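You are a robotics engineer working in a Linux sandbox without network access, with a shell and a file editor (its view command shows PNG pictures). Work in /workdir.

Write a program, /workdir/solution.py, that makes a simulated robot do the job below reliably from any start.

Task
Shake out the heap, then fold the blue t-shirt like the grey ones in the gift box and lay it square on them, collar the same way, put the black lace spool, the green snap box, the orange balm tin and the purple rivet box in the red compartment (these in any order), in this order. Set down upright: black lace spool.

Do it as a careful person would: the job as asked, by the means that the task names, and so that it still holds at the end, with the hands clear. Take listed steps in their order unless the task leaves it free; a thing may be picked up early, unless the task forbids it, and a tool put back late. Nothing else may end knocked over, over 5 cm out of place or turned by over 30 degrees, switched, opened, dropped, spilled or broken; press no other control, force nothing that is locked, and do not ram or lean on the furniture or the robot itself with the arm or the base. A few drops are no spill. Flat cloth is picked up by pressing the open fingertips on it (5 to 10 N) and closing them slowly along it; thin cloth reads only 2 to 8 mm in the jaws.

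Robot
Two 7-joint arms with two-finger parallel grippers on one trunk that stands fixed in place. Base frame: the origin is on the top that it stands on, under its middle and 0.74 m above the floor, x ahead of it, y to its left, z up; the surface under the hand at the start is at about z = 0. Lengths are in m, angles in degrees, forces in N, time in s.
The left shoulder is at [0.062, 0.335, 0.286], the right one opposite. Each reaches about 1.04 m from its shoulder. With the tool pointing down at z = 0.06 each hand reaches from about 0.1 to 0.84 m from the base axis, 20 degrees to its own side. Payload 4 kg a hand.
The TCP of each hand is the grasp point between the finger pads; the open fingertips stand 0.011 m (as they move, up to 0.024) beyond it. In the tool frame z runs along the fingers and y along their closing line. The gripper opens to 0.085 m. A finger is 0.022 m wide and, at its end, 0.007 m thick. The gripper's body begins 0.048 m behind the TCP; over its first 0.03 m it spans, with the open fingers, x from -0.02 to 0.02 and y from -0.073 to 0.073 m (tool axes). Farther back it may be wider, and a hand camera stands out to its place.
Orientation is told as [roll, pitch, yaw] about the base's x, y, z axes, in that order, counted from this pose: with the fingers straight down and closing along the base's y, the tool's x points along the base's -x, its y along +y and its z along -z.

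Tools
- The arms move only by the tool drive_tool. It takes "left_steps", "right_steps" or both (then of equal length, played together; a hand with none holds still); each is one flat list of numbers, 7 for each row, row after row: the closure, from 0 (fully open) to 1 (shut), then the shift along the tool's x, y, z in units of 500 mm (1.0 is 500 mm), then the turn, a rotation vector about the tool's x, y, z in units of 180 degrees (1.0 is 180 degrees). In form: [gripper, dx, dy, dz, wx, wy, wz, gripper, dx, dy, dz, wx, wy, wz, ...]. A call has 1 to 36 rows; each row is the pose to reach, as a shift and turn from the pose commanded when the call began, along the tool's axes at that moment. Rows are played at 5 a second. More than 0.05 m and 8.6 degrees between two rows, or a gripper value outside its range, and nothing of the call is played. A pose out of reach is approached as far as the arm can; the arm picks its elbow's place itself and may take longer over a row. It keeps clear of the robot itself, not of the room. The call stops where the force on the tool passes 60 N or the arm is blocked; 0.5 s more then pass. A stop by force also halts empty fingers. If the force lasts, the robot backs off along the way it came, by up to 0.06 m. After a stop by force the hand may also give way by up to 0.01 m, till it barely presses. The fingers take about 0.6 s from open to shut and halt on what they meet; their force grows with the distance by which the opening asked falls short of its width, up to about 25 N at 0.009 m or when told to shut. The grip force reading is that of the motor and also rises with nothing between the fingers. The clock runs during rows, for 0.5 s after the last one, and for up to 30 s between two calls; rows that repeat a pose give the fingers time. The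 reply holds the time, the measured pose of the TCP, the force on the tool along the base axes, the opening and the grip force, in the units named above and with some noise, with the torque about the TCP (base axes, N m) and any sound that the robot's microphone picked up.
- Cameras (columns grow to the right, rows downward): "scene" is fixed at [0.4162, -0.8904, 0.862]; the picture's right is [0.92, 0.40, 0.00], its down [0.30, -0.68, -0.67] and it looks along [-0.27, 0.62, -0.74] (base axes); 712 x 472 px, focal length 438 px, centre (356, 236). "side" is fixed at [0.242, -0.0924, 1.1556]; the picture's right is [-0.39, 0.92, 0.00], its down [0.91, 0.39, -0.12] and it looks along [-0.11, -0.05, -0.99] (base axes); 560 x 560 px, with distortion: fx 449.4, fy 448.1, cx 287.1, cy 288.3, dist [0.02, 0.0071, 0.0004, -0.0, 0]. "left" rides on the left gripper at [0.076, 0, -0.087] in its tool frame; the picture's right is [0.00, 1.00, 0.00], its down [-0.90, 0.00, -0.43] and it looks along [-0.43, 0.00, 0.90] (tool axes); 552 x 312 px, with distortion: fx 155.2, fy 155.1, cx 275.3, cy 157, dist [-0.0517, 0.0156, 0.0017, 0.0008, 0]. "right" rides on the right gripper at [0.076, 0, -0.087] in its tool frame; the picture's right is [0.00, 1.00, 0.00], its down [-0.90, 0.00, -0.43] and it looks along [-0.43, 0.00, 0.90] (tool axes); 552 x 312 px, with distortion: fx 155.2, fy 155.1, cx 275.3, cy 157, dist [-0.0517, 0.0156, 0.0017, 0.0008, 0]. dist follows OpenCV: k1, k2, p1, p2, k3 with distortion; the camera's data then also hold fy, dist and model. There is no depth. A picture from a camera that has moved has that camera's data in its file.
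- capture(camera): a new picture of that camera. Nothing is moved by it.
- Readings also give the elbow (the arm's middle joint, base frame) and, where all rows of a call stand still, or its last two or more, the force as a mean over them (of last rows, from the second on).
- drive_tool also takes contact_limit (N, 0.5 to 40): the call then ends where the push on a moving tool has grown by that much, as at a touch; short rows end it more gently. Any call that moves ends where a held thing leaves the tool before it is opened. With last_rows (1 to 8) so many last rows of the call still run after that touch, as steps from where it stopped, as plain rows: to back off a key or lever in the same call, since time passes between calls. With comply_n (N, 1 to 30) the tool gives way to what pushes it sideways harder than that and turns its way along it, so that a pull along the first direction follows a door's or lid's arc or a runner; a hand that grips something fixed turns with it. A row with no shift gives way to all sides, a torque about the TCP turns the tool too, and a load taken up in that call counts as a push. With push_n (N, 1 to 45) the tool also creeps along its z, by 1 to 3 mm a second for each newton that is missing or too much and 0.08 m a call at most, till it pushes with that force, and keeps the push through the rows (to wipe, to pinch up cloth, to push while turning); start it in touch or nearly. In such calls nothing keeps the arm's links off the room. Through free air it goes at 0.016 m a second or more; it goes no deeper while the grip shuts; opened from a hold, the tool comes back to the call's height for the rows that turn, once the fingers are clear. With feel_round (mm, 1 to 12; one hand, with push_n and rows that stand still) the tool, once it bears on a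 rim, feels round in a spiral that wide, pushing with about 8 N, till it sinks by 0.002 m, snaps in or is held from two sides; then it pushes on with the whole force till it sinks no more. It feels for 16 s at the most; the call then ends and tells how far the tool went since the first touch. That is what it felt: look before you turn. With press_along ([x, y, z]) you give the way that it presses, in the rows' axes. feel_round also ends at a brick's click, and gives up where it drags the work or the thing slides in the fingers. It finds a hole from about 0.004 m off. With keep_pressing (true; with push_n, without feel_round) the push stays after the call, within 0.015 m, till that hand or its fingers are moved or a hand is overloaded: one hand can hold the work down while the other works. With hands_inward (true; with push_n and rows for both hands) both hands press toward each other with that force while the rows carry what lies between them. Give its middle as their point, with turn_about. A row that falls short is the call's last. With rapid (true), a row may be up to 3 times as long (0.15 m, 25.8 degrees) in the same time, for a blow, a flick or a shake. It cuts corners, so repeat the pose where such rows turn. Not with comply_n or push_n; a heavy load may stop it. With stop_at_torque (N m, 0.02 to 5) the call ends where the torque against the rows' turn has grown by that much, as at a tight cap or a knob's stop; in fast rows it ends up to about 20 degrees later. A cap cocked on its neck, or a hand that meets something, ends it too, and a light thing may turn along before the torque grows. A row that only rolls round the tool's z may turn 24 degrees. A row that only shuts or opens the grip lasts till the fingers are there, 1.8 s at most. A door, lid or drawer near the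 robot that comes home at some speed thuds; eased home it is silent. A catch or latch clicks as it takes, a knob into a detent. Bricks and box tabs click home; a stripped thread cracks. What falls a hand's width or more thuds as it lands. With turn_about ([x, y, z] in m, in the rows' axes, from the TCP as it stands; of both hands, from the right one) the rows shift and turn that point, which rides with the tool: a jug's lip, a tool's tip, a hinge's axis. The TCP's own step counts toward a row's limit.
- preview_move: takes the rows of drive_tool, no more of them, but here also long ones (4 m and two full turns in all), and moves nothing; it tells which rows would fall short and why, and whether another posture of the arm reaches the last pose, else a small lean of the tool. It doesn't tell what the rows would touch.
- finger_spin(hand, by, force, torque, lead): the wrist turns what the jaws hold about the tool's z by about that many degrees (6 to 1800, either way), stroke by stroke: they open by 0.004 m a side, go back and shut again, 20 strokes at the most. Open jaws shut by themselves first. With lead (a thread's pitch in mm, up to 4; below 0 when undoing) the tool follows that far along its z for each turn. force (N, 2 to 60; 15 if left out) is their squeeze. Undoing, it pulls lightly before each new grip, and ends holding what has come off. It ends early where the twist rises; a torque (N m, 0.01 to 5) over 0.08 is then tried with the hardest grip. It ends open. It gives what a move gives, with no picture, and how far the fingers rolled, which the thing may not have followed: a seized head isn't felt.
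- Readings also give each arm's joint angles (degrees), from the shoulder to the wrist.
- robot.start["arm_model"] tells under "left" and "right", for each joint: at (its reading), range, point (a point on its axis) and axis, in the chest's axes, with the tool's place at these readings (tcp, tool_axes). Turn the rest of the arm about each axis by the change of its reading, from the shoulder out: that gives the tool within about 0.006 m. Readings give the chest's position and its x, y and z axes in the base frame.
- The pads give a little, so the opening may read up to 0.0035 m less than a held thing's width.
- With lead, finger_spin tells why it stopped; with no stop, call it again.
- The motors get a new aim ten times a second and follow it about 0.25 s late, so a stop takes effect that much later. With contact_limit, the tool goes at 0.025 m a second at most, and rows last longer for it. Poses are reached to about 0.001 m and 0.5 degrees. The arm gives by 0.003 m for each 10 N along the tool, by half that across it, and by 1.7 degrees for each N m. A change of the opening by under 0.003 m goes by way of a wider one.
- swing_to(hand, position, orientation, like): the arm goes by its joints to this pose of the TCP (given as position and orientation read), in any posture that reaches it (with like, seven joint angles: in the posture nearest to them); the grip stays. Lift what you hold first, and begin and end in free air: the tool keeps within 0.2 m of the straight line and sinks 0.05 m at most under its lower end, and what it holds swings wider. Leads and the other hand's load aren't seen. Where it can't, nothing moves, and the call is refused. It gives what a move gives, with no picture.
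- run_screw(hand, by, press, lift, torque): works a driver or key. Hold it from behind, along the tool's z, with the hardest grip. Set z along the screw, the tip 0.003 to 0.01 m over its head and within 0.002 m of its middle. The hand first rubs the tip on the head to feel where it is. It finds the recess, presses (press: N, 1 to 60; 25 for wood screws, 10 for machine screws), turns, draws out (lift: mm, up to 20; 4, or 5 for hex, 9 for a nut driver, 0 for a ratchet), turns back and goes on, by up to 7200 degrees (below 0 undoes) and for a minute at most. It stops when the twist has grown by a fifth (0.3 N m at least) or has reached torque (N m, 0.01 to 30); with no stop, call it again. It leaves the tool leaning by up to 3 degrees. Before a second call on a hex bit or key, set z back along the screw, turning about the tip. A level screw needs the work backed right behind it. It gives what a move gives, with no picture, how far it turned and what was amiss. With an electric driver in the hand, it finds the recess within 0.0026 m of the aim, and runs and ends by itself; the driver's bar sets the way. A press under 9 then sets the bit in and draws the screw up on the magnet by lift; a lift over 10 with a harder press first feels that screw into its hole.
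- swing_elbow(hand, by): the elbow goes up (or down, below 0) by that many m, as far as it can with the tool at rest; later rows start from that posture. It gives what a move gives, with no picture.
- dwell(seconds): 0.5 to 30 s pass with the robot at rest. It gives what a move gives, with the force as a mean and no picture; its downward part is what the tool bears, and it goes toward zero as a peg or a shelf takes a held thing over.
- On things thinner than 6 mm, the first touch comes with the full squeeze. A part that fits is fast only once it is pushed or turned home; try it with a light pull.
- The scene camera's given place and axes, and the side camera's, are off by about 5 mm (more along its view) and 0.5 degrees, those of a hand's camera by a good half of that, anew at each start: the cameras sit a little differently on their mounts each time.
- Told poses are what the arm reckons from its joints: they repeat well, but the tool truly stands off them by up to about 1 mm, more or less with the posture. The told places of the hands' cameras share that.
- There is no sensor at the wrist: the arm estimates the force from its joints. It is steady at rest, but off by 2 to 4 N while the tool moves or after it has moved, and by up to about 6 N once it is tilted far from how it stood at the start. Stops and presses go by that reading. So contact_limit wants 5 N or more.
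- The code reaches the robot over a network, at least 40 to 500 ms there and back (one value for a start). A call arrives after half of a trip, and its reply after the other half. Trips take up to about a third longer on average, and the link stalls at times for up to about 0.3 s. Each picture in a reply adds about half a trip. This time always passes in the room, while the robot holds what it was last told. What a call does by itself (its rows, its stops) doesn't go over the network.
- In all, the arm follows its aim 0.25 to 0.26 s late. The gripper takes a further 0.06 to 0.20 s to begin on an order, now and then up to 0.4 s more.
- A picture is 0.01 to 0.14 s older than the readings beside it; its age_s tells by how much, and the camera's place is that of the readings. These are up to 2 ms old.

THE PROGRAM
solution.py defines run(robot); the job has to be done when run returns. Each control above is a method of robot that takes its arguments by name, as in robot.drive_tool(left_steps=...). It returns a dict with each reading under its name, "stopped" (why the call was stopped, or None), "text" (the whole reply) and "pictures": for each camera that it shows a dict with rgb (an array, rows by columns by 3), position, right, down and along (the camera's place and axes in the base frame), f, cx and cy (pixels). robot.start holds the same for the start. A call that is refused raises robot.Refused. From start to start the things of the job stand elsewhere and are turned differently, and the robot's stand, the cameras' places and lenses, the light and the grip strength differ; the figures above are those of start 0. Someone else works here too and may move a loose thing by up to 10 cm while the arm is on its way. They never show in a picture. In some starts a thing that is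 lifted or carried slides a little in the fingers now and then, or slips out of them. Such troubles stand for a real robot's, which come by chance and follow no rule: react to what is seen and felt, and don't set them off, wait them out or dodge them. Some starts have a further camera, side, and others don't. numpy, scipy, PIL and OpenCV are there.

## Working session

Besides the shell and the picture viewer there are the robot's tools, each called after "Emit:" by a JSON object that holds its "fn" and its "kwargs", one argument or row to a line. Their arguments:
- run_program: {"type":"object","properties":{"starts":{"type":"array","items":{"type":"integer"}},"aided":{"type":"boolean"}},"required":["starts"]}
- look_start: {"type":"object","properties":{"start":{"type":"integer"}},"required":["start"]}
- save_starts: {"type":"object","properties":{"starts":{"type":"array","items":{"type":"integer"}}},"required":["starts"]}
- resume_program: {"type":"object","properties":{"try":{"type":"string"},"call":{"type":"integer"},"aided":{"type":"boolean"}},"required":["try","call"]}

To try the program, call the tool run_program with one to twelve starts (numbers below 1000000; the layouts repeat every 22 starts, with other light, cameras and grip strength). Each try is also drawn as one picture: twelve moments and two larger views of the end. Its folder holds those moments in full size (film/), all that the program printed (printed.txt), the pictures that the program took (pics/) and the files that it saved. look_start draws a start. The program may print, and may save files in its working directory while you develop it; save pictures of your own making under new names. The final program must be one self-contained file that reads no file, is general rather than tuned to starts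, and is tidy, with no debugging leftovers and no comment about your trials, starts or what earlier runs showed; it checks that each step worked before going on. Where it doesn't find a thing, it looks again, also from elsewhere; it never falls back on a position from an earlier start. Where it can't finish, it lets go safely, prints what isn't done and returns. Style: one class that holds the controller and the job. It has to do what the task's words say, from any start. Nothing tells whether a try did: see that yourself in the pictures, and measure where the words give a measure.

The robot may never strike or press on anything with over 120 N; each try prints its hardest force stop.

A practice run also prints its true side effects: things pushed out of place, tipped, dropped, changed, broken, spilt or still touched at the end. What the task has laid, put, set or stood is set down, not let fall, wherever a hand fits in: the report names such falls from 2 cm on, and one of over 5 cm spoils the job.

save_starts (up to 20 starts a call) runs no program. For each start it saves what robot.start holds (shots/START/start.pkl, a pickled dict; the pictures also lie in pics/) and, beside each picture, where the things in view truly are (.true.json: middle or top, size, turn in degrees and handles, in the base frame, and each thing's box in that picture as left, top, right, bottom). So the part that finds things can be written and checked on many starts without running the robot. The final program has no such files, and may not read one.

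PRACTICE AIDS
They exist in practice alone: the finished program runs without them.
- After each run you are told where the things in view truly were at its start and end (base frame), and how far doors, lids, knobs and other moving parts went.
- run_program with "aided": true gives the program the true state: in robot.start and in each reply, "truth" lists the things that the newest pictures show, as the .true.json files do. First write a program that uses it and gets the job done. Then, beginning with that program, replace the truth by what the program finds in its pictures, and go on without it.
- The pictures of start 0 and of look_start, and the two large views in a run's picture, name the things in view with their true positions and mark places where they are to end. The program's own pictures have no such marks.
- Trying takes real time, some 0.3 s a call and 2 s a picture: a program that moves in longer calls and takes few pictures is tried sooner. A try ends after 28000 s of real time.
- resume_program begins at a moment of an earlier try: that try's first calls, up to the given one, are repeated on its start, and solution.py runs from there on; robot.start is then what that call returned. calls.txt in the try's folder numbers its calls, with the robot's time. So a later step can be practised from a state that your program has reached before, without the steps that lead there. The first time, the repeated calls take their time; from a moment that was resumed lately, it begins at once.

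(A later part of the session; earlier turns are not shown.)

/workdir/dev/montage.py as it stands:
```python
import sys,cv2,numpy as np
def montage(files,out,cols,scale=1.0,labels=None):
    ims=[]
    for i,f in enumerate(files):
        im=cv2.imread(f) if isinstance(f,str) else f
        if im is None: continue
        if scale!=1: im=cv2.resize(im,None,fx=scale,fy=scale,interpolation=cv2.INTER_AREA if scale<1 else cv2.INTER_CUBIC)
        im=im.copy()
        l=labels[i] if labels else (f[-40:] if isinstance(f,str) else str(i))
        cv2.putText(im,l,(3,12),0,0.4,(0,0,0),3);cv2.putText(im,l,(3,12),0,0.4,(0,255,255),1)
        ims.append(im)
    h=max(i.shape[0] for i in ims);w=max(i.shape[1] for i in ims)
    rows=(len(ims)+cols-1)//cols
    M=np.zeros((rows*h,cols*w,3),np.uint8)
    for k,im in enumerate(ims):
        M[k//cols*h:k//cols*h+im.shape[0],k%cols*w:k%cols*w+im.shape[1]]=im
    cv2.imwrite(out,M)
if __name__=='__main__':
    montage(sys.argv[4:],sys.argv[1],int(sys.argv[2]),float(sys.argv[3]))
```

```bash
cd /workdir; python3 dev/montage.py dev/m1.png 5 0.65 $(for i in $(seq 0 14); do echo shots/$i/pics/000_side.png; done)
cat > dev/geo.py <<'E'
import numpy as np,cv2,pickle,json
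def project(p,P):
    P=np.asarray(P,float)-np.asarray(p['position'])
    z=P@np.asarray(p['along']);x=P@np.asarray(p['right'])/z;y=P@np.asarray(p['down'])/z
    if 'dist' in p:
        k1,k2,p1,p2,k3=p['dist'];r=x*x+y*y;s=1+k1*r+k2*r*r+k3*r**3
        x,y=x*s+2*p1*x*y+p2*(r+2*x*x),y*s+p1*(r+2*y*y)+2*p2*x*y
    u=p['f']*x+p['cx'];v=p.get('fy',p['f'])*y+p['cy']
    u=np.where(z>0.01,u,-1e4);v=np.where(z>0.01,v,-1e4)
    return np.stack([u,v],-1)
def top(p,x0=-0.15,x1=0.7,y0=-0.9,y1=0.5,res=0.001,z=0,grid=False):
    xs=np.arange(x1,x0,-res);ys=np.arange(y1,y0,-res)
    X,Y=np.meshgrid(xs,ys,indexing='ij')
    uv=project(p,np.stack([X,Y,np.full_like(X,z)],-1)).astype(np.float32)
    im=cv2.remap(np.ascontiguousarray(p['rgb'][...,::-1]),uv[...,0],uv[...,1],cv2.INTER_CUBIC)
    if grid:
        for x in np.arange(np.ceil(x0*10),x1*10):
            r=int((x1-x/10)/res);cv2.line(im,(0,r),(im.shape[1],r),(0,255,0),1);cv2.putText(im,'%.1f'%(x/10),(0,r),0,0.4,(0,255,255),1)
        for y in np.arange(np.ceil(y0*10),y1*10):
            c=int((y1-y/10)/res);cv2.line(im,(c,0),(c,im.shape[0]),(0,255,0),1);cv2.putText(im,'%.1f'%(y/10),(c,10),0,0.4,(0,255,255),1)
    return im
def load(f):
    p=json.load(open(f[:-4]+'.json'));p['rgb']=cv2.imread(f)[...,::-1].copy()
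    for k in('position','right','down','along'):p[k]=np.array(p[k])
    return p
E
cd dev; python3 -c "
from geo import *
cv2.imwrite('m2.png',top(load('../shots/8/pics/000_side.png'),grid=True))
"
```

```text
(no output)
```

View /workdir/dev/m1.png

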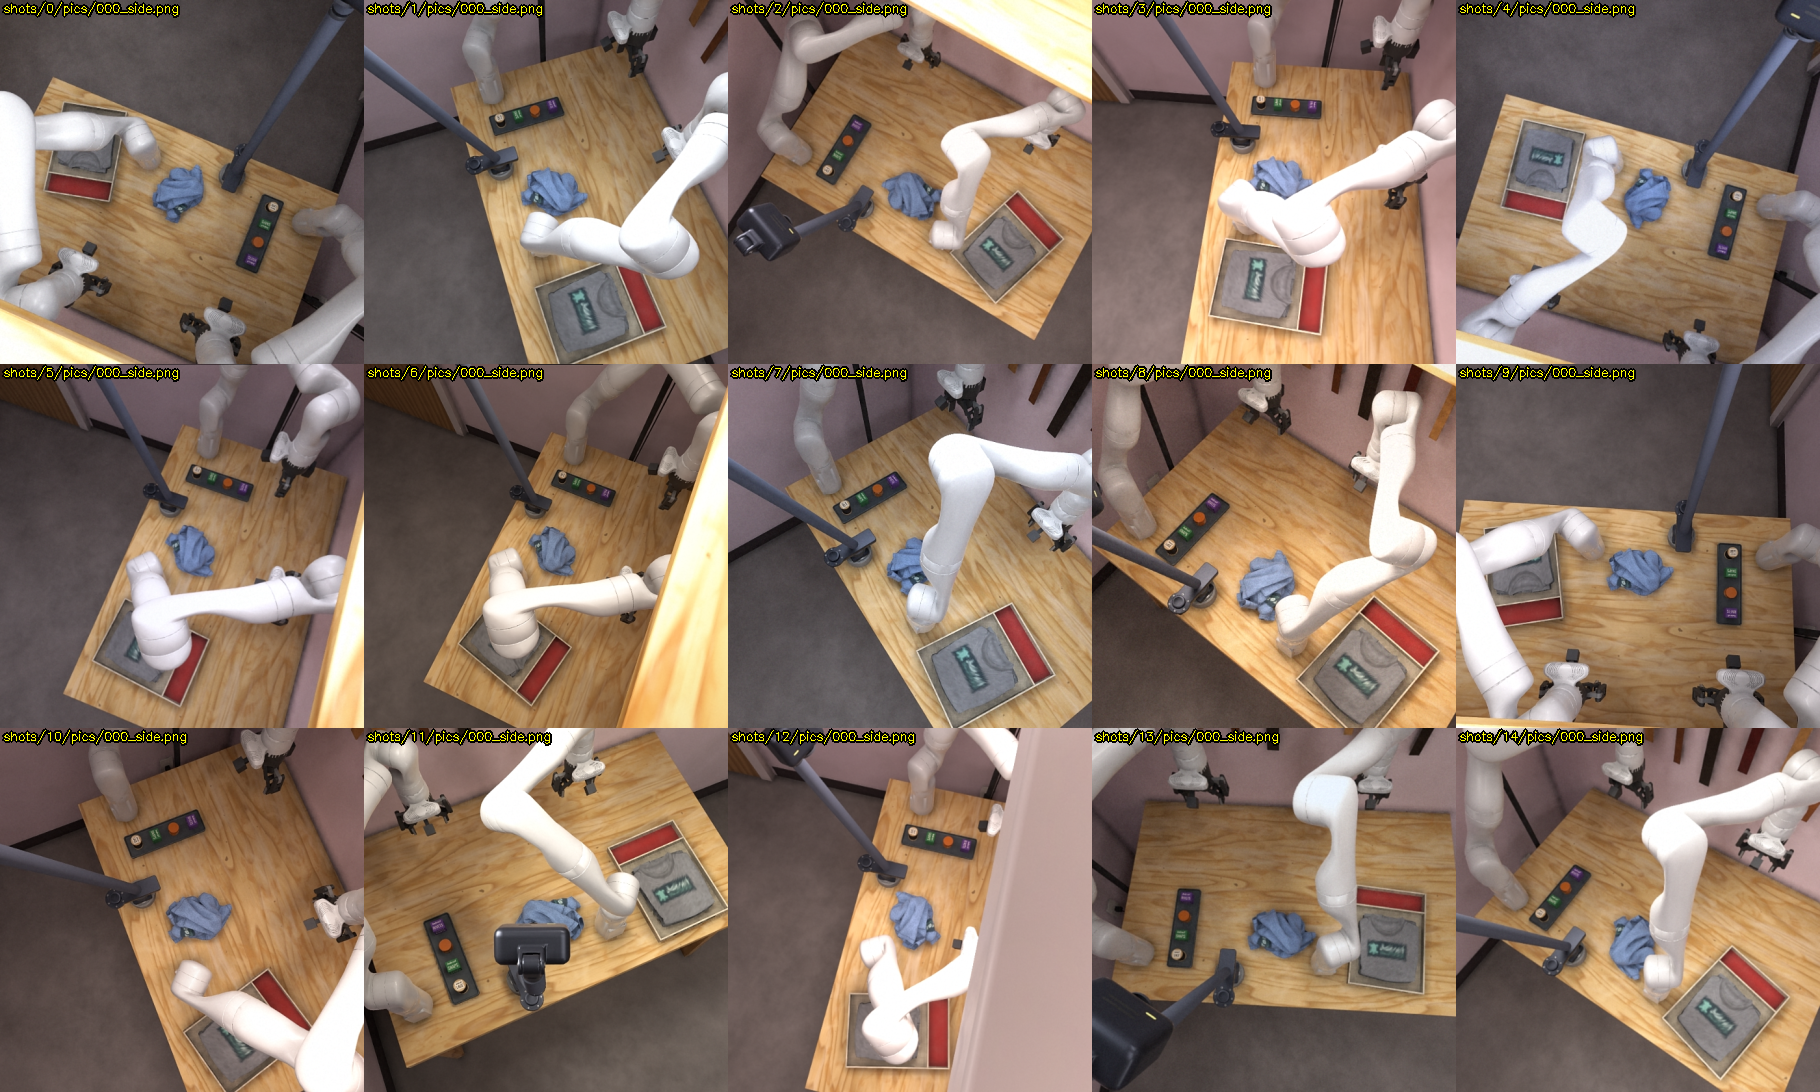

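View /workdir/dev/m2.png

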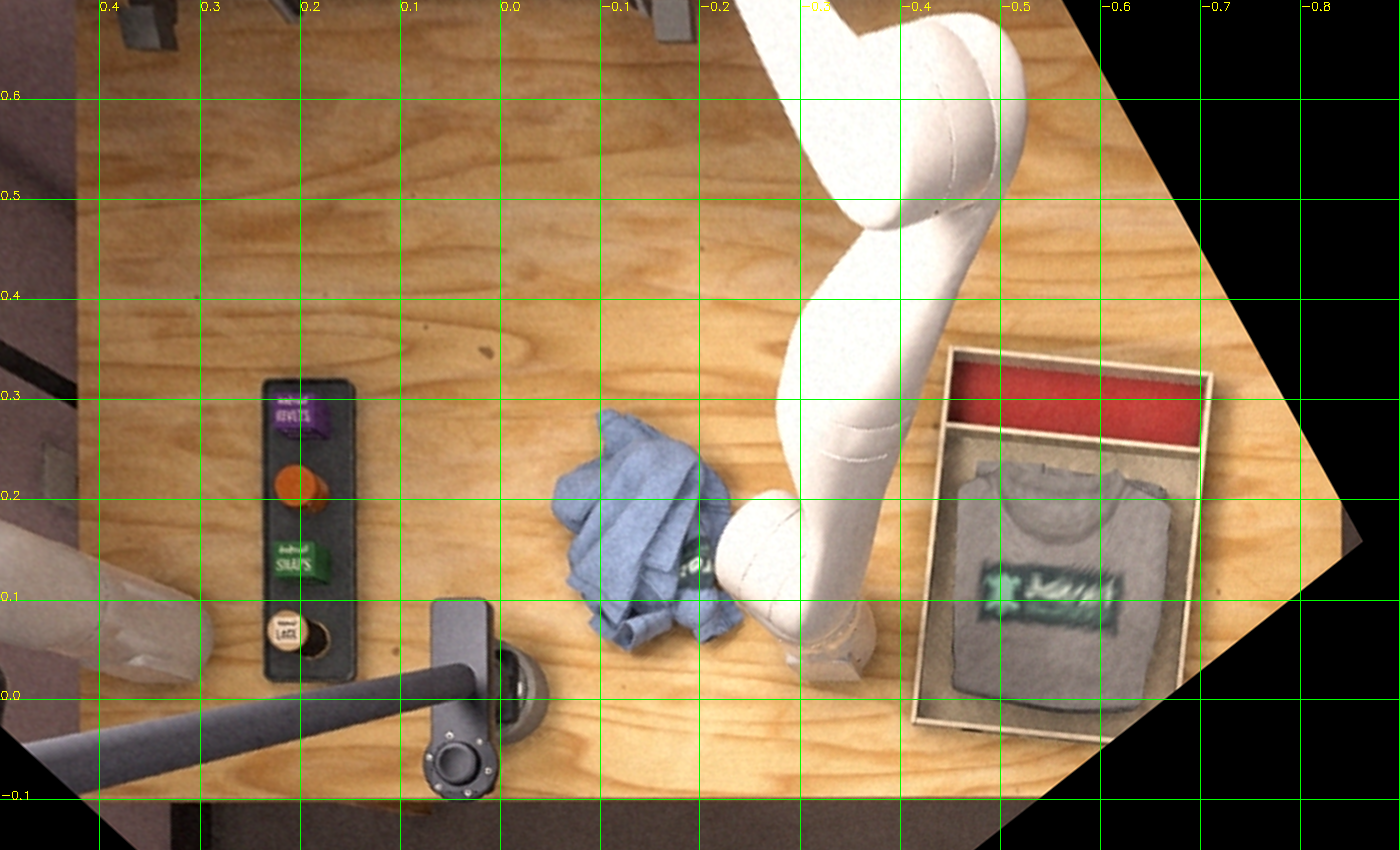

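```bash
cd /workdir; cat > dev/base.py <<'E'
import math, time, pickle
import cv2
import numpy as np
from scipy.spatial.transform import Rotation, Slerp

HANDS = ("left", "right")
DOWN = np.diag([-1.0, 1.0, -1.0])

def rpy(roll=0.0, pitch=0.0, yaw=0.0):
    return Rotation.from_euler("xyz", [roll, pitch, yaw], degrees=True).as_matrix() @ DOWN

class Ctl:
    def __init__(self, robot):
        self.robot = robot
        self.now = robot.start
        self.cmd = {h: self.pose(h) for h in HANDS}
        self.grip = {h: (1.0 if self.width(h) < 0.02 and self.now[h+'_grip_force']>5 else float(np.clip(1 - self.width(h) / 0.085, 0, 1))) for h in HANDS}
        self.n = 0
        self.t0=time.time()
    def pose(self, h):
        return np.array(self.now[h + "_position"], float), rpy(*self.now[h + "_orientation"])
    def width(self, h):
        return self.now[h + "_gripper_width"]
    def force(self, h):
        return np.array(self.now[h + "_wrist_force"], float)
    def log(self, tag=''):
        r = self.now
        print(self.n, tag, 't=%.1f real=%.0f' % (r['time'],time.time()-self.t0), r.get('stopped'), *[f"\n    {h[0]} {r[h+'_position']} {r[h+'_orientation']} F{r[h+'_wrist_force']} w{r[h+'_gripper_width']} g{r[h+'_grip_force']} q{[round(a) for a in r[h+'_joint angles']]}" for h in HANDS])
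    def shirt(self):
        for t in self.now.get('truth', {}).get('things', []) if isinstance(self.now.get('truth'), dict) else self.now.get('truth', []):
            if t['name'] == 'blue t-shirt': return t
    def cap(self, c):
        r = self.robot.capture(camera=c); self.n += 1
        self.now = {**self.now, **r}
        return r['pictures'][c]
    def play(self, tracks, **kw):
        n = len(next(iter(tracks.values())))
        for i in range(0, n, 36):
            args = {}
            for h, tr in tracks.items():
                p0, R0 = self.cmd[h]
                rows = []
                for p, R, g in tr[i:i + 36]:
                    rows += [float(g), *(R0.T @ (p - p0) / 0.5), *(Rotation.from_matrix(R0.T @ R).as_rotvec() / math.pi)]
                args[h + "_steps"] = [float(v) for v in rows]
            self.now = self.robot.drive_tool(**args, **kw); self.n += 1
            for h, tr in tracks.items():
                p, R, g = tr[i:i + 36][-1]
                self.grip[h] = g
                pm, Rm = self.pose(h)
                off = np.linalg.norm(pm - p) > 0.004 or Rotation.from_matrix(Rm.T @ R).magnitude() > 0.04
                self.cmd[h] = (pm, Rm) if (self.now["stopped"] or off or 'push_n' in kw) else (p, R)
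            if self.now["stopped"]:
                print('STOP', self.now['stopped'])
                return False
        return True
    def go(self, step=0.045, turn=8.0, hold=0, kw={}, **way):
        """way: hand -> list of (p,R,g)"""
        way = {h: (w if isinstance(w, list) else [w]) for h, w in way.items()}
        tracks = {h: [] for h in way}
        cur = {h: (*self.cmd[h], self.grip[h]) for h in way}
        for k in range(max(len(w) for w in way.values())):
            nxt = {}
            n = 1
            for h, w in way.items():
                t = tuple(w[min(k, len(w) - 1)]) + (None, None)
                nxt[h] = tuple(c if v is None else (np.asarray(v, float) if j < 2 else v) for j, (c, v) in enumerate(zip(cur[h], t)))
                n = max(n, math.ceil(np.linalg.norm(nxt[h][0] - cur[h][0]) / step), math.ceil(math.degrees(Rotation.from_matrix(cur[h][1].T @ nxt[h][1]).magnitude()) / turn))
            for h in way:
                (p0, R0, g0), (p1, R1, g1) = cur[h], nxt[h]
                rv = Rotation.from_matrix(R0.T @ R1).as_rotvec()
                for s in np.arange(1, n + 1) / n:
                    tracks[h].append((p0 + s * (p1 - p0), R0 @ Rotation.from_rotvec(s * rv).as_matrix(), g1))
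            cur = nxt
        for h in way: tracks[h] += [tracks[h][-1]] * hold
        return self.play(tracks, **kw)
    def jaws(self, rows=1, hold=1, kw={}, **g):
        return self.play({h: [(*self.cmd[h], self.grip[h] + (v - self.grip[h]) * min(1, (i + 1) / rows)) for i in range(rows + hold)] for h, v in g.items()}, **kw)
E
cat > dev/e1.py <<'E'
def run(robot):
    c=Ctl(robot)
    print(robot.start.keys()); print(robot.start.get('truth'))
    c.go(right=([0.3,-0.58,0.25],rpy(0,25,0)),left=([0.3,-0.1,0.3],rpy(0,25,0)));c.log()
    print(c.now['text']);print(c.now.keys(), c.now['pictures'].keys())
    c.cap('right');c.log();print(c.now['text']);c.cap('left');c.log()
    c.go(right=([0.25,-0.58,0.12],rpy(0,25,0)),left=([0.45,0.2,0.3],rpy(0,0,0)));c.log()
    c.cap('right')
    c.go(right=([0.42,-0.52,0.1],rpy(0,60,0)));c.log()
    c.cap('right')
    c.go(right=([0.45,-0.55,0.3],rpy(0,0,0)));c.log()
    c.go(left=[([0.3,-0.15,0.2],rpy(0,0,-90)),([0.17,-0.16,0.15],rpy(0,0,-90))]);c.log()
    c.cap('left')
    c.go(left=([0.17,-0.16,0.03],),kw=dict(contact_limit=8));c.log()
    c.jaws(left=1,rows=5);c.log()
    c.go(left=[([0.2,-0.16,0.2],),([0.38,-0.1,0.6],)]);c.log()
    c.cap('scene');print(c.shirt());c.cap('side');c.cap('left');c.log()
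E
cat dev/base.py dev/e1.py > solution.py
```

```text
(no output)
```

Emit:
{"fn": "run_program", "kwargs": {
  "starts": [0],
  "aided": true
}}

```text
start 0: the program ran to its end; ended at 27 s after 16 calls; force stops 1, the hardest at 60 N; side effects: club tee is still touched; picture: runs/003_start0/film.png
truly, at the start (base frame, m): blue t-shirt middle [0.143, -0.165, 0.03], its own corners (two of the hem, then the upper outer ends) [[0.069, -0.196, 0.002], [0.152, -0.194, 0.005], [0.186, -0.239, 0.001], [0.045, -0.128, 0.001]], the middle of its top edge [0.235, -0.123, 0.009], 18% lying open; black lace spool middle [0.055, 0.185, 0.029], turned -90.0 degrees; red compartment top [0.273, -0.534, 0.004], turned -76.0 degrees; green snap box middle [0.127, 0.185, 0.022], turned -90.0 degrees; orange balm tin middle [0.199, 0.185, 0.021], turned -90.0 degrees; purple rivet box middle [0.271, 0.185, 0.022], turned -90.0 degrees
truly, at the end (base frame, m): blue t-shirt middle [0.29, -0.13, 0.349], its own corners (two of the hem, then the upper outer ends) [[0.254, -0.241, 0.267], [0.3, -0.168, 0.349], [0.334, -0.197, 0.342], [0.295, -0.051, 0.213]], the middle of its top edge [0.357, -0.119, 0.344], 11% lying open; black lace spool middle [0.055, 0.185, 0.029], turned -90.0 degrees; red compartment top [0.273, -0.534, 0.004], turned -76.0 degrees; green snap box middle [0.127, 0.185, 0.022], turned -90.0 degrees; orange balm tin middle [0.199, 0.185, 0.021], turned -90.0 degrees; purple rivet box middle [0.271, 0.185, 0.022], turned -90.0 degrees; cream gift box middle [0.132, -0.568, 0.015], turned -76.0 degrees; folded grey t-shirt middle [0.094, -0.576, 0.035], turned -76.0 degrees; folded grey t-shirt middle [0.098, -0.569,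 0.014], turned -77.0 degrees
.0, 0.7] w0.0851 g0.0 q[-79, 52, -68, 110, 51, 85, 168]
6  t=8.2 real=7 None 
    l [0.4503, 0.1994, 0.3] [-0.1, 0.0, 0.0] F[-1.5, 1.9, 0.1] w0.0851 g0.1 q[3, 16, -20, 90, 6, 75, 156] 
    r [0.4059, -0.5244, 0.1011] [0.1, 57.0, 0.2] F[-1.3, -2.7, 0.0] w0.0851 g0.1 q[-33, 72, -38, 60, 38, 117, 175]
STOP stopped in row 2 (right hand): the force on the tool passed its limit at 60 N (the readings are from after the stop); the commanded pose is now the measured one
8  t=9.3 real=9 stopped in row 2 (right hand): the force on the tool passed its limit at 60 N (the readings are from after the stop); the commanded pose is now the measured one 
    l [0.4502, 0.1991, 0.3] [-0.1, 0.0, 0.0] F[-0.6, 1.5, 0.4] w0.0851 g0.1 q[3, 16, -20, 90, 6, 75, 156] 
    r [0.4074, -0.5264, 0.1134] [0.4, 53.7, 0.5] F[-0.9, -2.6, -0.2] w0.0851 g0.1 q[-34, 69, -39, 62, 38, 115, 175]
9  t=13.3 real=12 None 
    l [0.17, -0.1608, 0.1513] [0.1, -0.2, -90.0] F[-1.0, 1.0, 1.0] w0.0851 g0.0 q[45, 50, -61, 87, 45, 70, 157] 
    r [0.4076, -0.5265, 0.1133] [0.3, 53.7, 0.4] F[-1.1, -2.5, -0.3] w0.0851 g0.1 q[-34, 69, -39, 62, 38, 116, 175]
11  t=18.9 real=32 None 
    l [0.1696, -0.1617, 0.0319] [-0.1, -0.1, -90.0] F[-1.7, 0.2, 3.9] w0.0851 g0.0 q[48, 59, -53, 93, 54, 57, 151] 
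    r [0.4077, -0.5265, 0.1132] [0.3, 53.7, 0.4] F[-1.4, -2.3, -0.3] w0.0851 g0.0 q[-34, 69, -39, 62, 38, 116, 175]
12  t=22.6 real=80 None 
    l [0.1678, -0.1632, 0.0383] [-0.4, -0.6, -90.3] F[-2.5, 2.0, 14.8] w0.0211 g23.7 q[48, 58, -53, 93, 54, 57, 151] 
    r [0.4077, -0.5265, 0.1132] [0.3, 53.7, 0.4] F[-1.4, -2.4, -0.4] w0.0851 g0.1 q[-34, 69, -39, 62, 38, 116, 175]
13  t=26.1 real=116 None 
    l [0.2941, -0.1273, 0.4051] [0.1, -0.1, -90.0] F[-0.5, 2.1, -0.5] w0.0184 g24.7 q[37, 50, -93, 48, 59, 118, 176] 
    r [0.4078, -0.5264, 0.1131] [0.3, 53.7, 0.5] F[-1.2, -2.1, -0.6] w0.0851 g0.0 q[-34, 69, -39, 62, 38, 116, 175]
{'name': 'blue t-shirt', 'centre': [0.29, -0.13, 0.349], 'corners': [[0.255, -0.241, 0.266], [0.348, -0.198, 0.349], [0.306, -0.028, 0.292], [0.235, -0.059, 0.352]], 'top_z': 0.439, 'own_corners': [[0.255, -0.241, 0.266], [0.3, -0.168, 0.348], [0.335, -0.197, 0.342], [0.299, -0.052, 0.213]], 'lies_open': 0.11, 'neck': [0.357, -0.119, 0.344]}
16  t=26.1 real=123 None 
    l [0.2941, -0.1273, 0.4051] [0.1, -0.1, -90.0] F[-0.5, 2.1, -0.5] w0.0184 g24.7 q[37, 50, -93, 48, 59, 118, 176] 
    r [0.4078, -0.5264, 0.1131] [0.3, 53.7, 0.5] F[-1.2, -2.1, -0.6] w0.0851 g0.0 q[-34, 69, -39, 62, 38, 116, 175]
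```

```bash
cd /workdir; ls runs runs/003_start0 runs/003_start0/*/; cat runs/003_start0/calls.txt | cut -c1-200; head -c 6000 runs/003_start0/printed.txt | cut -c1-400
```

```text
runs:
003_start0

runs/003_start0:
calls.txt
film
film.png
pics
printed.txt
solution.py

runs/003_start0/film/:
00_0s.png
01_6s.png
02_6s.png
03_13s.png
04_13s.png
05_19s.png
06_19s.png
07_26s.png
08_26s.png
09_26s.png
10_26s.png
11_27s.png

runs/003_start0/pics/:
000_left.json
000_left.png
000_right.json
000_right.png
000_scene.json
000_scene.png
000_side.json
000_side.png
002_right.json
002_right.png
003_left.json
003_left.png
006_right.json
006_right.png
008_right.json
008_right.png
012_left.json
012_left.png
018_scene.json
018_scene.png
019_side.json
019_side.png
020_left.json
020_left.png
1 3.0 s drive_tool
2 3.1 s capture
3 3.3 s capture
4 6.3 s drive_tool
5 6.4 s capture
6 8.2 s drive_tool
7 8.3 s capture
8 9.3 s drive_tool
9 13.3 s drive_tool
10 13.4 s capture
11 18.9 s drive_tool
12 22.6 s drive_tool
13 26.1 s drive_tool
14 26.2 s capture
15 26.4 s capture
16 26.6 s capture
dict_keys(['stopped', 'text', 'time', 'left_position', 'left_orientation', 'left_wrist_force', 'left_ft_torque', 'left_gripper_width', 'left_grip_force', 'left_joint angles', 'left_elbow', 'right_position', 'right_orientation', 'right_wrist_force', 'right_ft_torque', 'right_gripper_width', 'right_grip_force', 'right_joint angles', 'right_elbow', 'chest position', 'chest axes', 'truth', 'pictures',
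[{'name': 'blue t-shirt', 'centre': [0.143, -0.165, 0.03], 'corners': [[0.2, -0.254, 0.012], [0.254, -0.123, 0.006], [0.081, -0.086, 0.009], [0.011, -0.147, 0.014]], 'top_z': 0.088, 'own_corners': [[0.069, -0.196, 0.002], [0.152, -0.194, 0.005], [0.186, -0.239, 0.001], [0.045, -0.128, 0.001]], 'lies_open': 0.18, 'neck': [0.235, -0.123, 0.009]}, {'name': 'black lace spool', 'centre': [0.055, 0.185,
1  t=3.0 real=2 None 
    l [0.2996, -0.0997, 0.2996] [0.2, 24.9, 0.2] F[0.3, 1.0, -0.7] w0.0851 g0.0 q[37, 40, -26, 59, -5, 97, 120] 
    r [0.3005, -0.5794, 0.2495] [0.0, 25.0, 0.3] F[-0.2, -0.9, -0.8] w0.0851 g0.0 q[-75, 44, -74, 92, 41, 103, 175]
time: 3.0
left_position: [0.2996, -0.0997, 0.2996]
left_orientation: [0.2, 24.9, 0.2]
left_wrist_force: [0.3, 1.0, -0.7]
left_ft_torque: [0.05, 0.23, 0.14]
left_gripper_width: 0.0851
left_grip_force: 0.0
left_joint angles: [37.2, 39.9, -26.1, 59.1, -4.9, 97.0, 120.0]
left_elbow: [0.277, 0.173, 0.61]
right_position: [0.3005, -0.5794, 0.2495]
right_orientation: [0.0, 25.0, 0.3]
right_wrist_force: [-0.2, -0.9, -0.8]
right_ft_torque: [0.11, 0.2, -0.26]
right_gripper_width: 0.0851
right_grip_force: 0.0
right_joint angles: [-75.0, 44.0, -74.2, 92.0, 41.1, 102.6, 175.3]
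right_elbow: [0.1252, -0.6101, 0.5928]
left joints allow a turn about the tool's z of: [90.0, -330.0]
right joints allow a turn about the tool's z of: [360.0, -10.0]
chest position: [-0.0001, 0.0, 0.2859]
chest axes: [[1.0, 0.0, 0.0], [0.0, 1.0, 0.0], [0.0, 0.0, 1.0]]
dict_keys(['stopped', 'text', 'time', 'left_position', 'left_orientation', 'left_wrist_force', 'left_ft_torque', 'left_gripper_width', 'left_grip_force', 'left_joint angles', 'left_elbow', 'right_position', 'right_orientation', 'right_wrist_force', 'right_ft_torque', 'right_gripper_width', 'right_grip_force', 'right_joint angles', 'right_elbow', "left joints allow a turn about the tool's z of", "r
2  t=3.0 real=3 None 
    l [0.2996, -0.0997, 0.2996] [0.2, 24.9, 0.2] F[0.3, 1.0, -0.7] w0.0851 g0.0 q[37, 40, -26, 59, -5, 97, 120] 
    r [0.3005, -0.5794, 0.2495] [0.0, 25.0, 0.3] F[-0.2, -0.9, -0.8] w0.0851 g0.0 q[-75, 44, -74, 92, 41, 103, 175]
taken
3  t=3.0 real=3 None 
    l [0.2996, -0.0997, 0.2996] [0.2, 24.9, 0.2] F[0.3, 1.0, -0.7] w0.0851 g0.0 q[37, 40, -26, 59, -5, 97, 120] 
    r [0.3005, -0.5794, 0.2495] [0.0, 25.0, 0.3] F[-0.2, -0.9, -0.8] w0.0851 g0.0 q[-75, 44, -74, 92, 41, 103, 175]
4  t=6.3 real=5 None 
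    l [0.4503, 0.1996, 0.2999] [-0.1, 0.0, 0.0] F[-0.6, 0.9, 0.4] w0.0851 g0.1 q[3, 16, -20, 90, 6, 75, 156] 
    r [0.251, -0.5799, 0.1203] [0.1, 25.0, 0.3] F[0.6, -2.0, 0.7] w0.0851 g0.0 q[-79, 52, -68, 110, 51, 85, 168]
6  t=8.2 real=7 None 
    l [0.4503, 0.1994, 0.3] [-0.1, 0.0, 0.0] F[-1.5, 1.9, 0.1] w0.0851 g0.1 q[3, 16, -20, 90, 6, 75, 156] 
    r [0.4059, -0.5244, 0.1011] [0.1, 57.0, 0.2] F[-1.3, -2.7, 0.0] w0.0851 g0.1 q[-33, 72, -38, 60, 38, 117, 175]
STOP stopped in row 2 (right hand): the force on the tool passed its limit at 60 N (the readings are from after the stop); the commanded pose is now the measured one
8  t=9.3 real=9 stopped in row 2 (right hand): the force on the tool passed its limit at 60 N (the readings are from after the stop); the commanded pose is now the measured one 
    l [0.4502, 0.1991, 0.3] [-0.1, 0.0, 0.0] F[-0.6, 1.5, 0.4] w0.0851 g0.1 q[3, 16, -20, 90, 6, 75, 156] 
    r [0.4074, -0.5264, 0.1134] [0.4, 53.7, 0.5] F[-0.9, -2.6, -0.2] w0.0851 g0.1 q[-34, 69, -39, 62, 38, 115, 175]
9  t=13.3 real=12 None 
    l [0.17, -0.1608, 0.1513] [0.1, -0.2, -90.0] F[-1.0, 1.0, 1.0] w0.0851 g0.0 q[45, 50, -61, 87, 45, 70, 157] 
    r [0.4076, -0.5265, 0.1133] [0.3, 53.7, 0.4] F[-1.1, -2.5, -0.3] w0.0851 g0.1 q[-34, 69, -39, 62, 38, 116, 175]
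11  t=18.9 real=32 None 
    l [0.1696, -0.1617, 0.0319] [-0.1, -0.1, -90.0] F[-1.7, 0.2, 3.9] w0.0851 g0.0 q[48, 59, -53, 93, 54, 57, 151] 
    r [0.4077, -0.5265, 0.1132] [0.3, 53.7, 0.4] F[-1.4, -2.3, -0.3] w0.0851 g0.0 q[-34, 69, -39, 62, 38, 116, 175]
12  t=22.6 real=80 None 
    l [0.1678, -0.1632, 0.0383] [-0.4, -0.6, -90.3] F[-2.5, 2.0, 14.8] w0.0211 g23.7 q[48, 58, -53, 93, 54, 57, 151] 
    r [0.4077, -0.5265, 0.1132] [0.3, 53.7, 0.4] F[-1.4, -2.4, -0.4] w0.0851 g0.1 q[-34, 69, -39, 62, 38, 116, 175]
13  t=26.1 real=116 None 
    l [0.2941, -0.1273, 0.4051] [0.1, -0.1, -90.0] F[-0.5, 2.1, -0.5] w0.0184 g24.7 q[37, 50, -93, 48, 59, 118, 176] 
    r [0.4078, -0.5264, 0.1131] [0.3, 53.7, 0.5] F[-1.2, -2.1, -0.6] w0.0851 g0.0 q[-34, 69, -39, 62, 38, 116, 175]
{'name': 'blue t-shirt', 'centre': [0.29, -0.13, 0.349], 'corners': [[0.255, -0.241, 0.266], [0.348, -0.198, 0.349], [0.306, -0.028, 0.292], [0.235, -0.059, 0.352]], 'top_z': 0.439, 'own_corners': [[0.255, -0.241, 0.266], [0.3, -0.168, 0.348], [0.335, -0.197, 0.342], [0.299, -0.052, 0.213]], 'lies_open': 0.11, 'neck': [0.357, -0.119, 0.344]}
16  t=26
```

View /workdir/runs/003_start0/film.png

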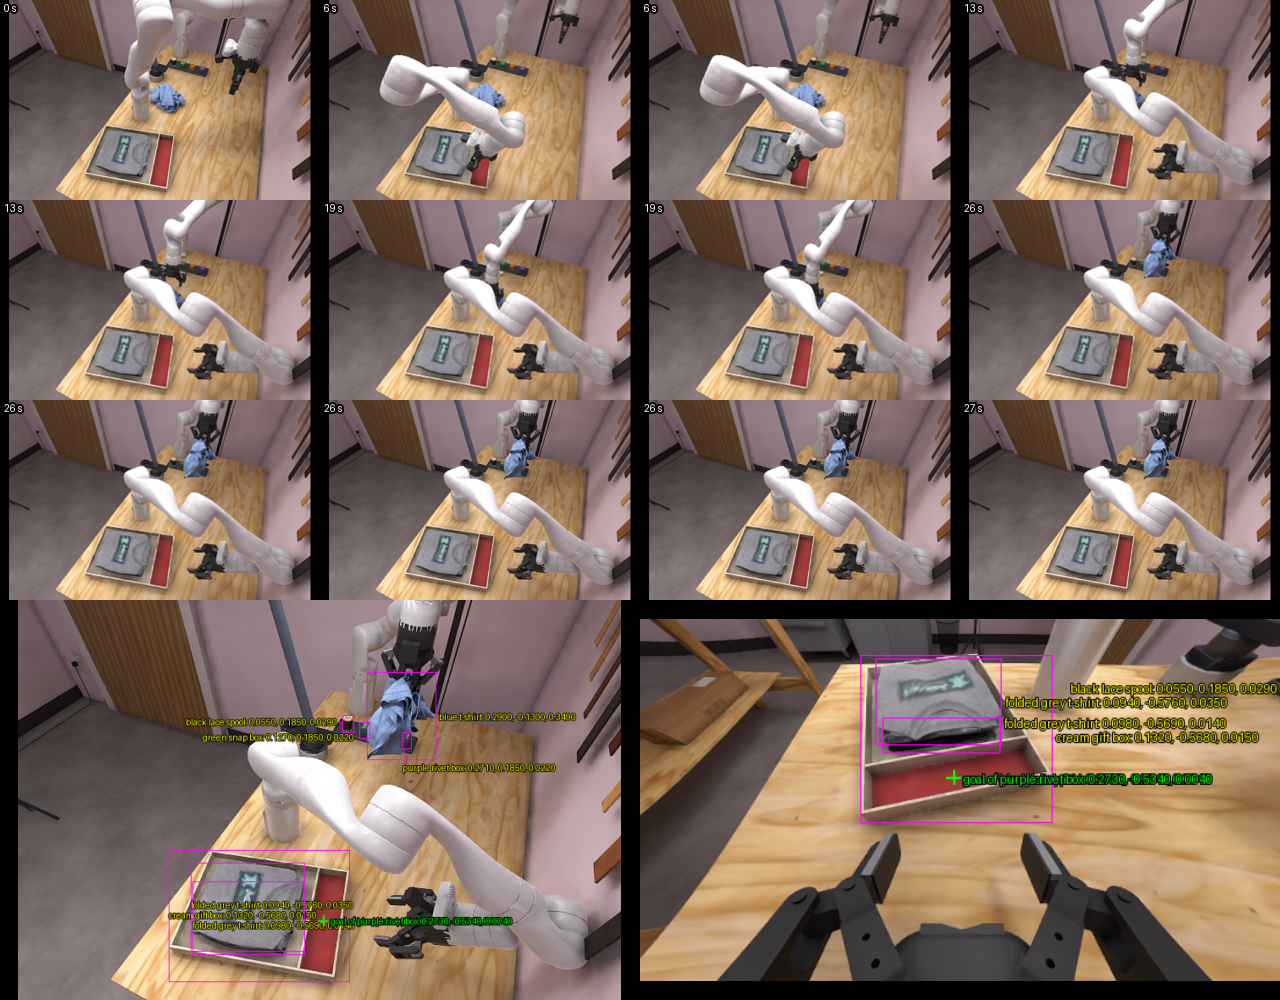

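```bash
cd /workdir; sed -n 2p runs/003_start0/printed.txt | cut -c 900-3000; cd dev; python3 -c "
from geo import *
from montage import montage
P='../runs/003_start0/pics/'
a=top(load(P+'002_right.png'),-0.1,0.4,-0.8,-0.35,0.0008,0.045)
b=top(load(P+'012_left.png'),-0.05,0.35,-0.35,0.05,0.00064,0.03)
c=cv2.resize(cv2.imread(P+'008_right.png')[0:200,150:400],None,fx=2.5,fy=2.5,interpolation=cv2.INTER_CUBIC)
montage([a,b,c],'m1.png',3)
"
```

```text
ple rivet box', 'centre': [0.271, 0.185, 0.022], 'size': [0.04, 0.034, 0.036], 'yaw': -90.0, 'tilt': 0, 'foot_top_z': [0.004, 0.04]}]
```

View /workdir/dev/m1.png

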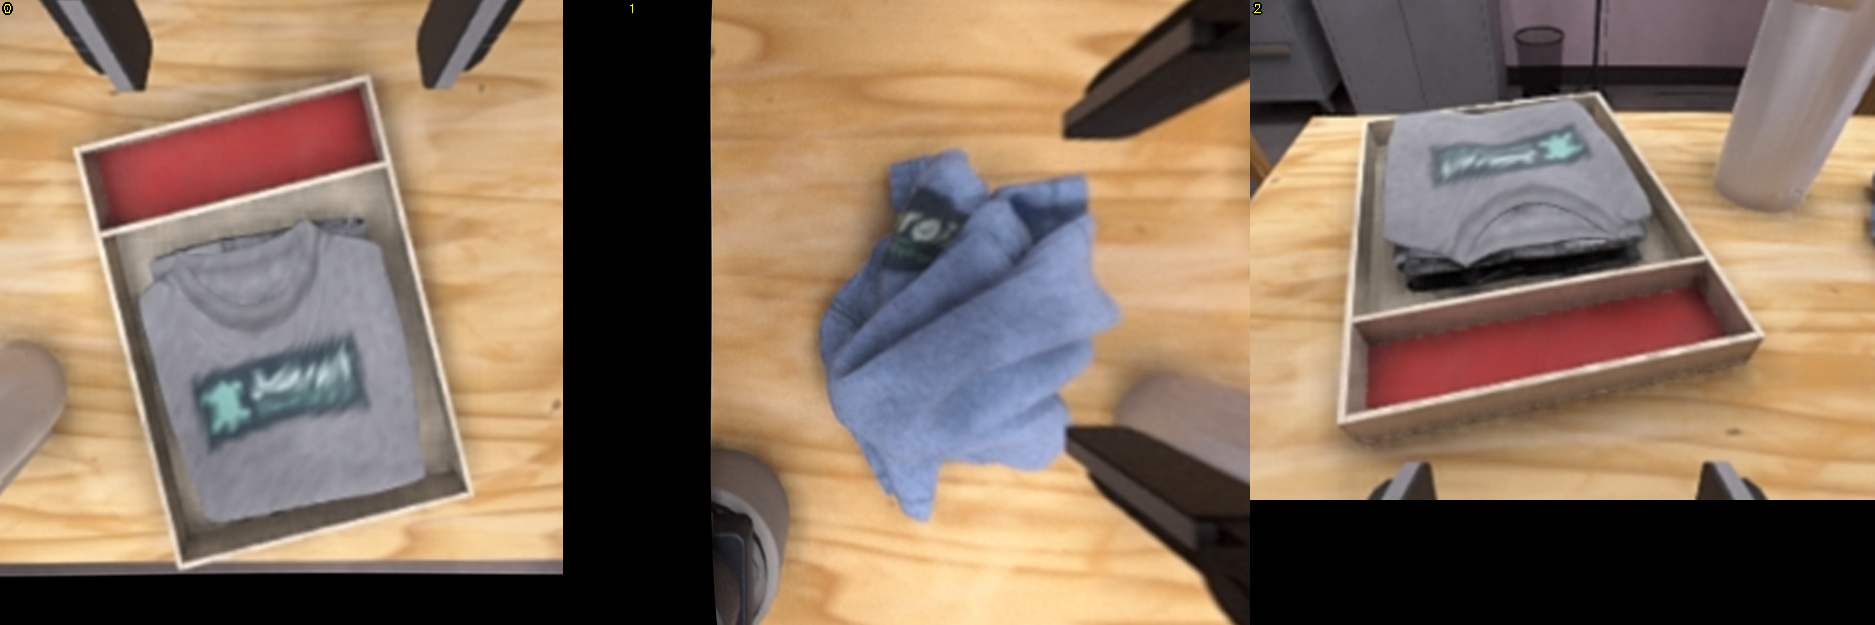

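```bash
cd /workdir; cat > dev/e2.py <<'E'
def run(robot):
    c=Ctl(robot)
    s=c.shirt()
    P=np.array(s['corners']); k=np.argmax(P[:,0]); ctr=np.array(s['centre'])
    d=(P[k]-ctr)[:2]; d/=np.linalg.norm(d); p=P[k][:2]-0.02*d
    c.go(right=[([0.35,-0.25,0.3],rpy(0,0,-90)),([*p,0.12],rpy(0,0,-170)),([*p,0.035],)],left=([0.4,0.25,0.3],rpy(0,0,90)))
    c.jaws(right=0.5,hold=0)
    c.jaws(right=0.5,hold=4,kw=dict(push_n=7));c.log()
    c.jaws(right=1,rows=5,kw=dict(push_n=7));c.log()
    c.go(right=[([*p,0.2],),([0.38,-0.2,0.5],rpy(0,0,-170))]);c.log()
    c.cap('scene');c.cap('side')
    p0,R0=c.cmd['right']
    c.play({'right':[(p0+[0,0,z],R0,1) for z in (-0.14,-0.14,0,0,-0.14,-0.14,0,0)]},rapid=True);c.log()
    c.cap('scene');print(c.shirt())
    c.go(right=[([0.5,0.0,0.42],),([0.5,-0.3,0.12],),([0.5,-0.5,0.05],)]);c.log()
    c.jaws(right=0.3)
    c.go(right=[([0.5,-0.5,0.2],),([0.4,-0.3,0.45],)]);c.log()
    c.cap('scene');print(c.shirt());c.cap('right')
E
cat dev/base.py dev/e2.py > solution.py
```

```text
(no output)
```

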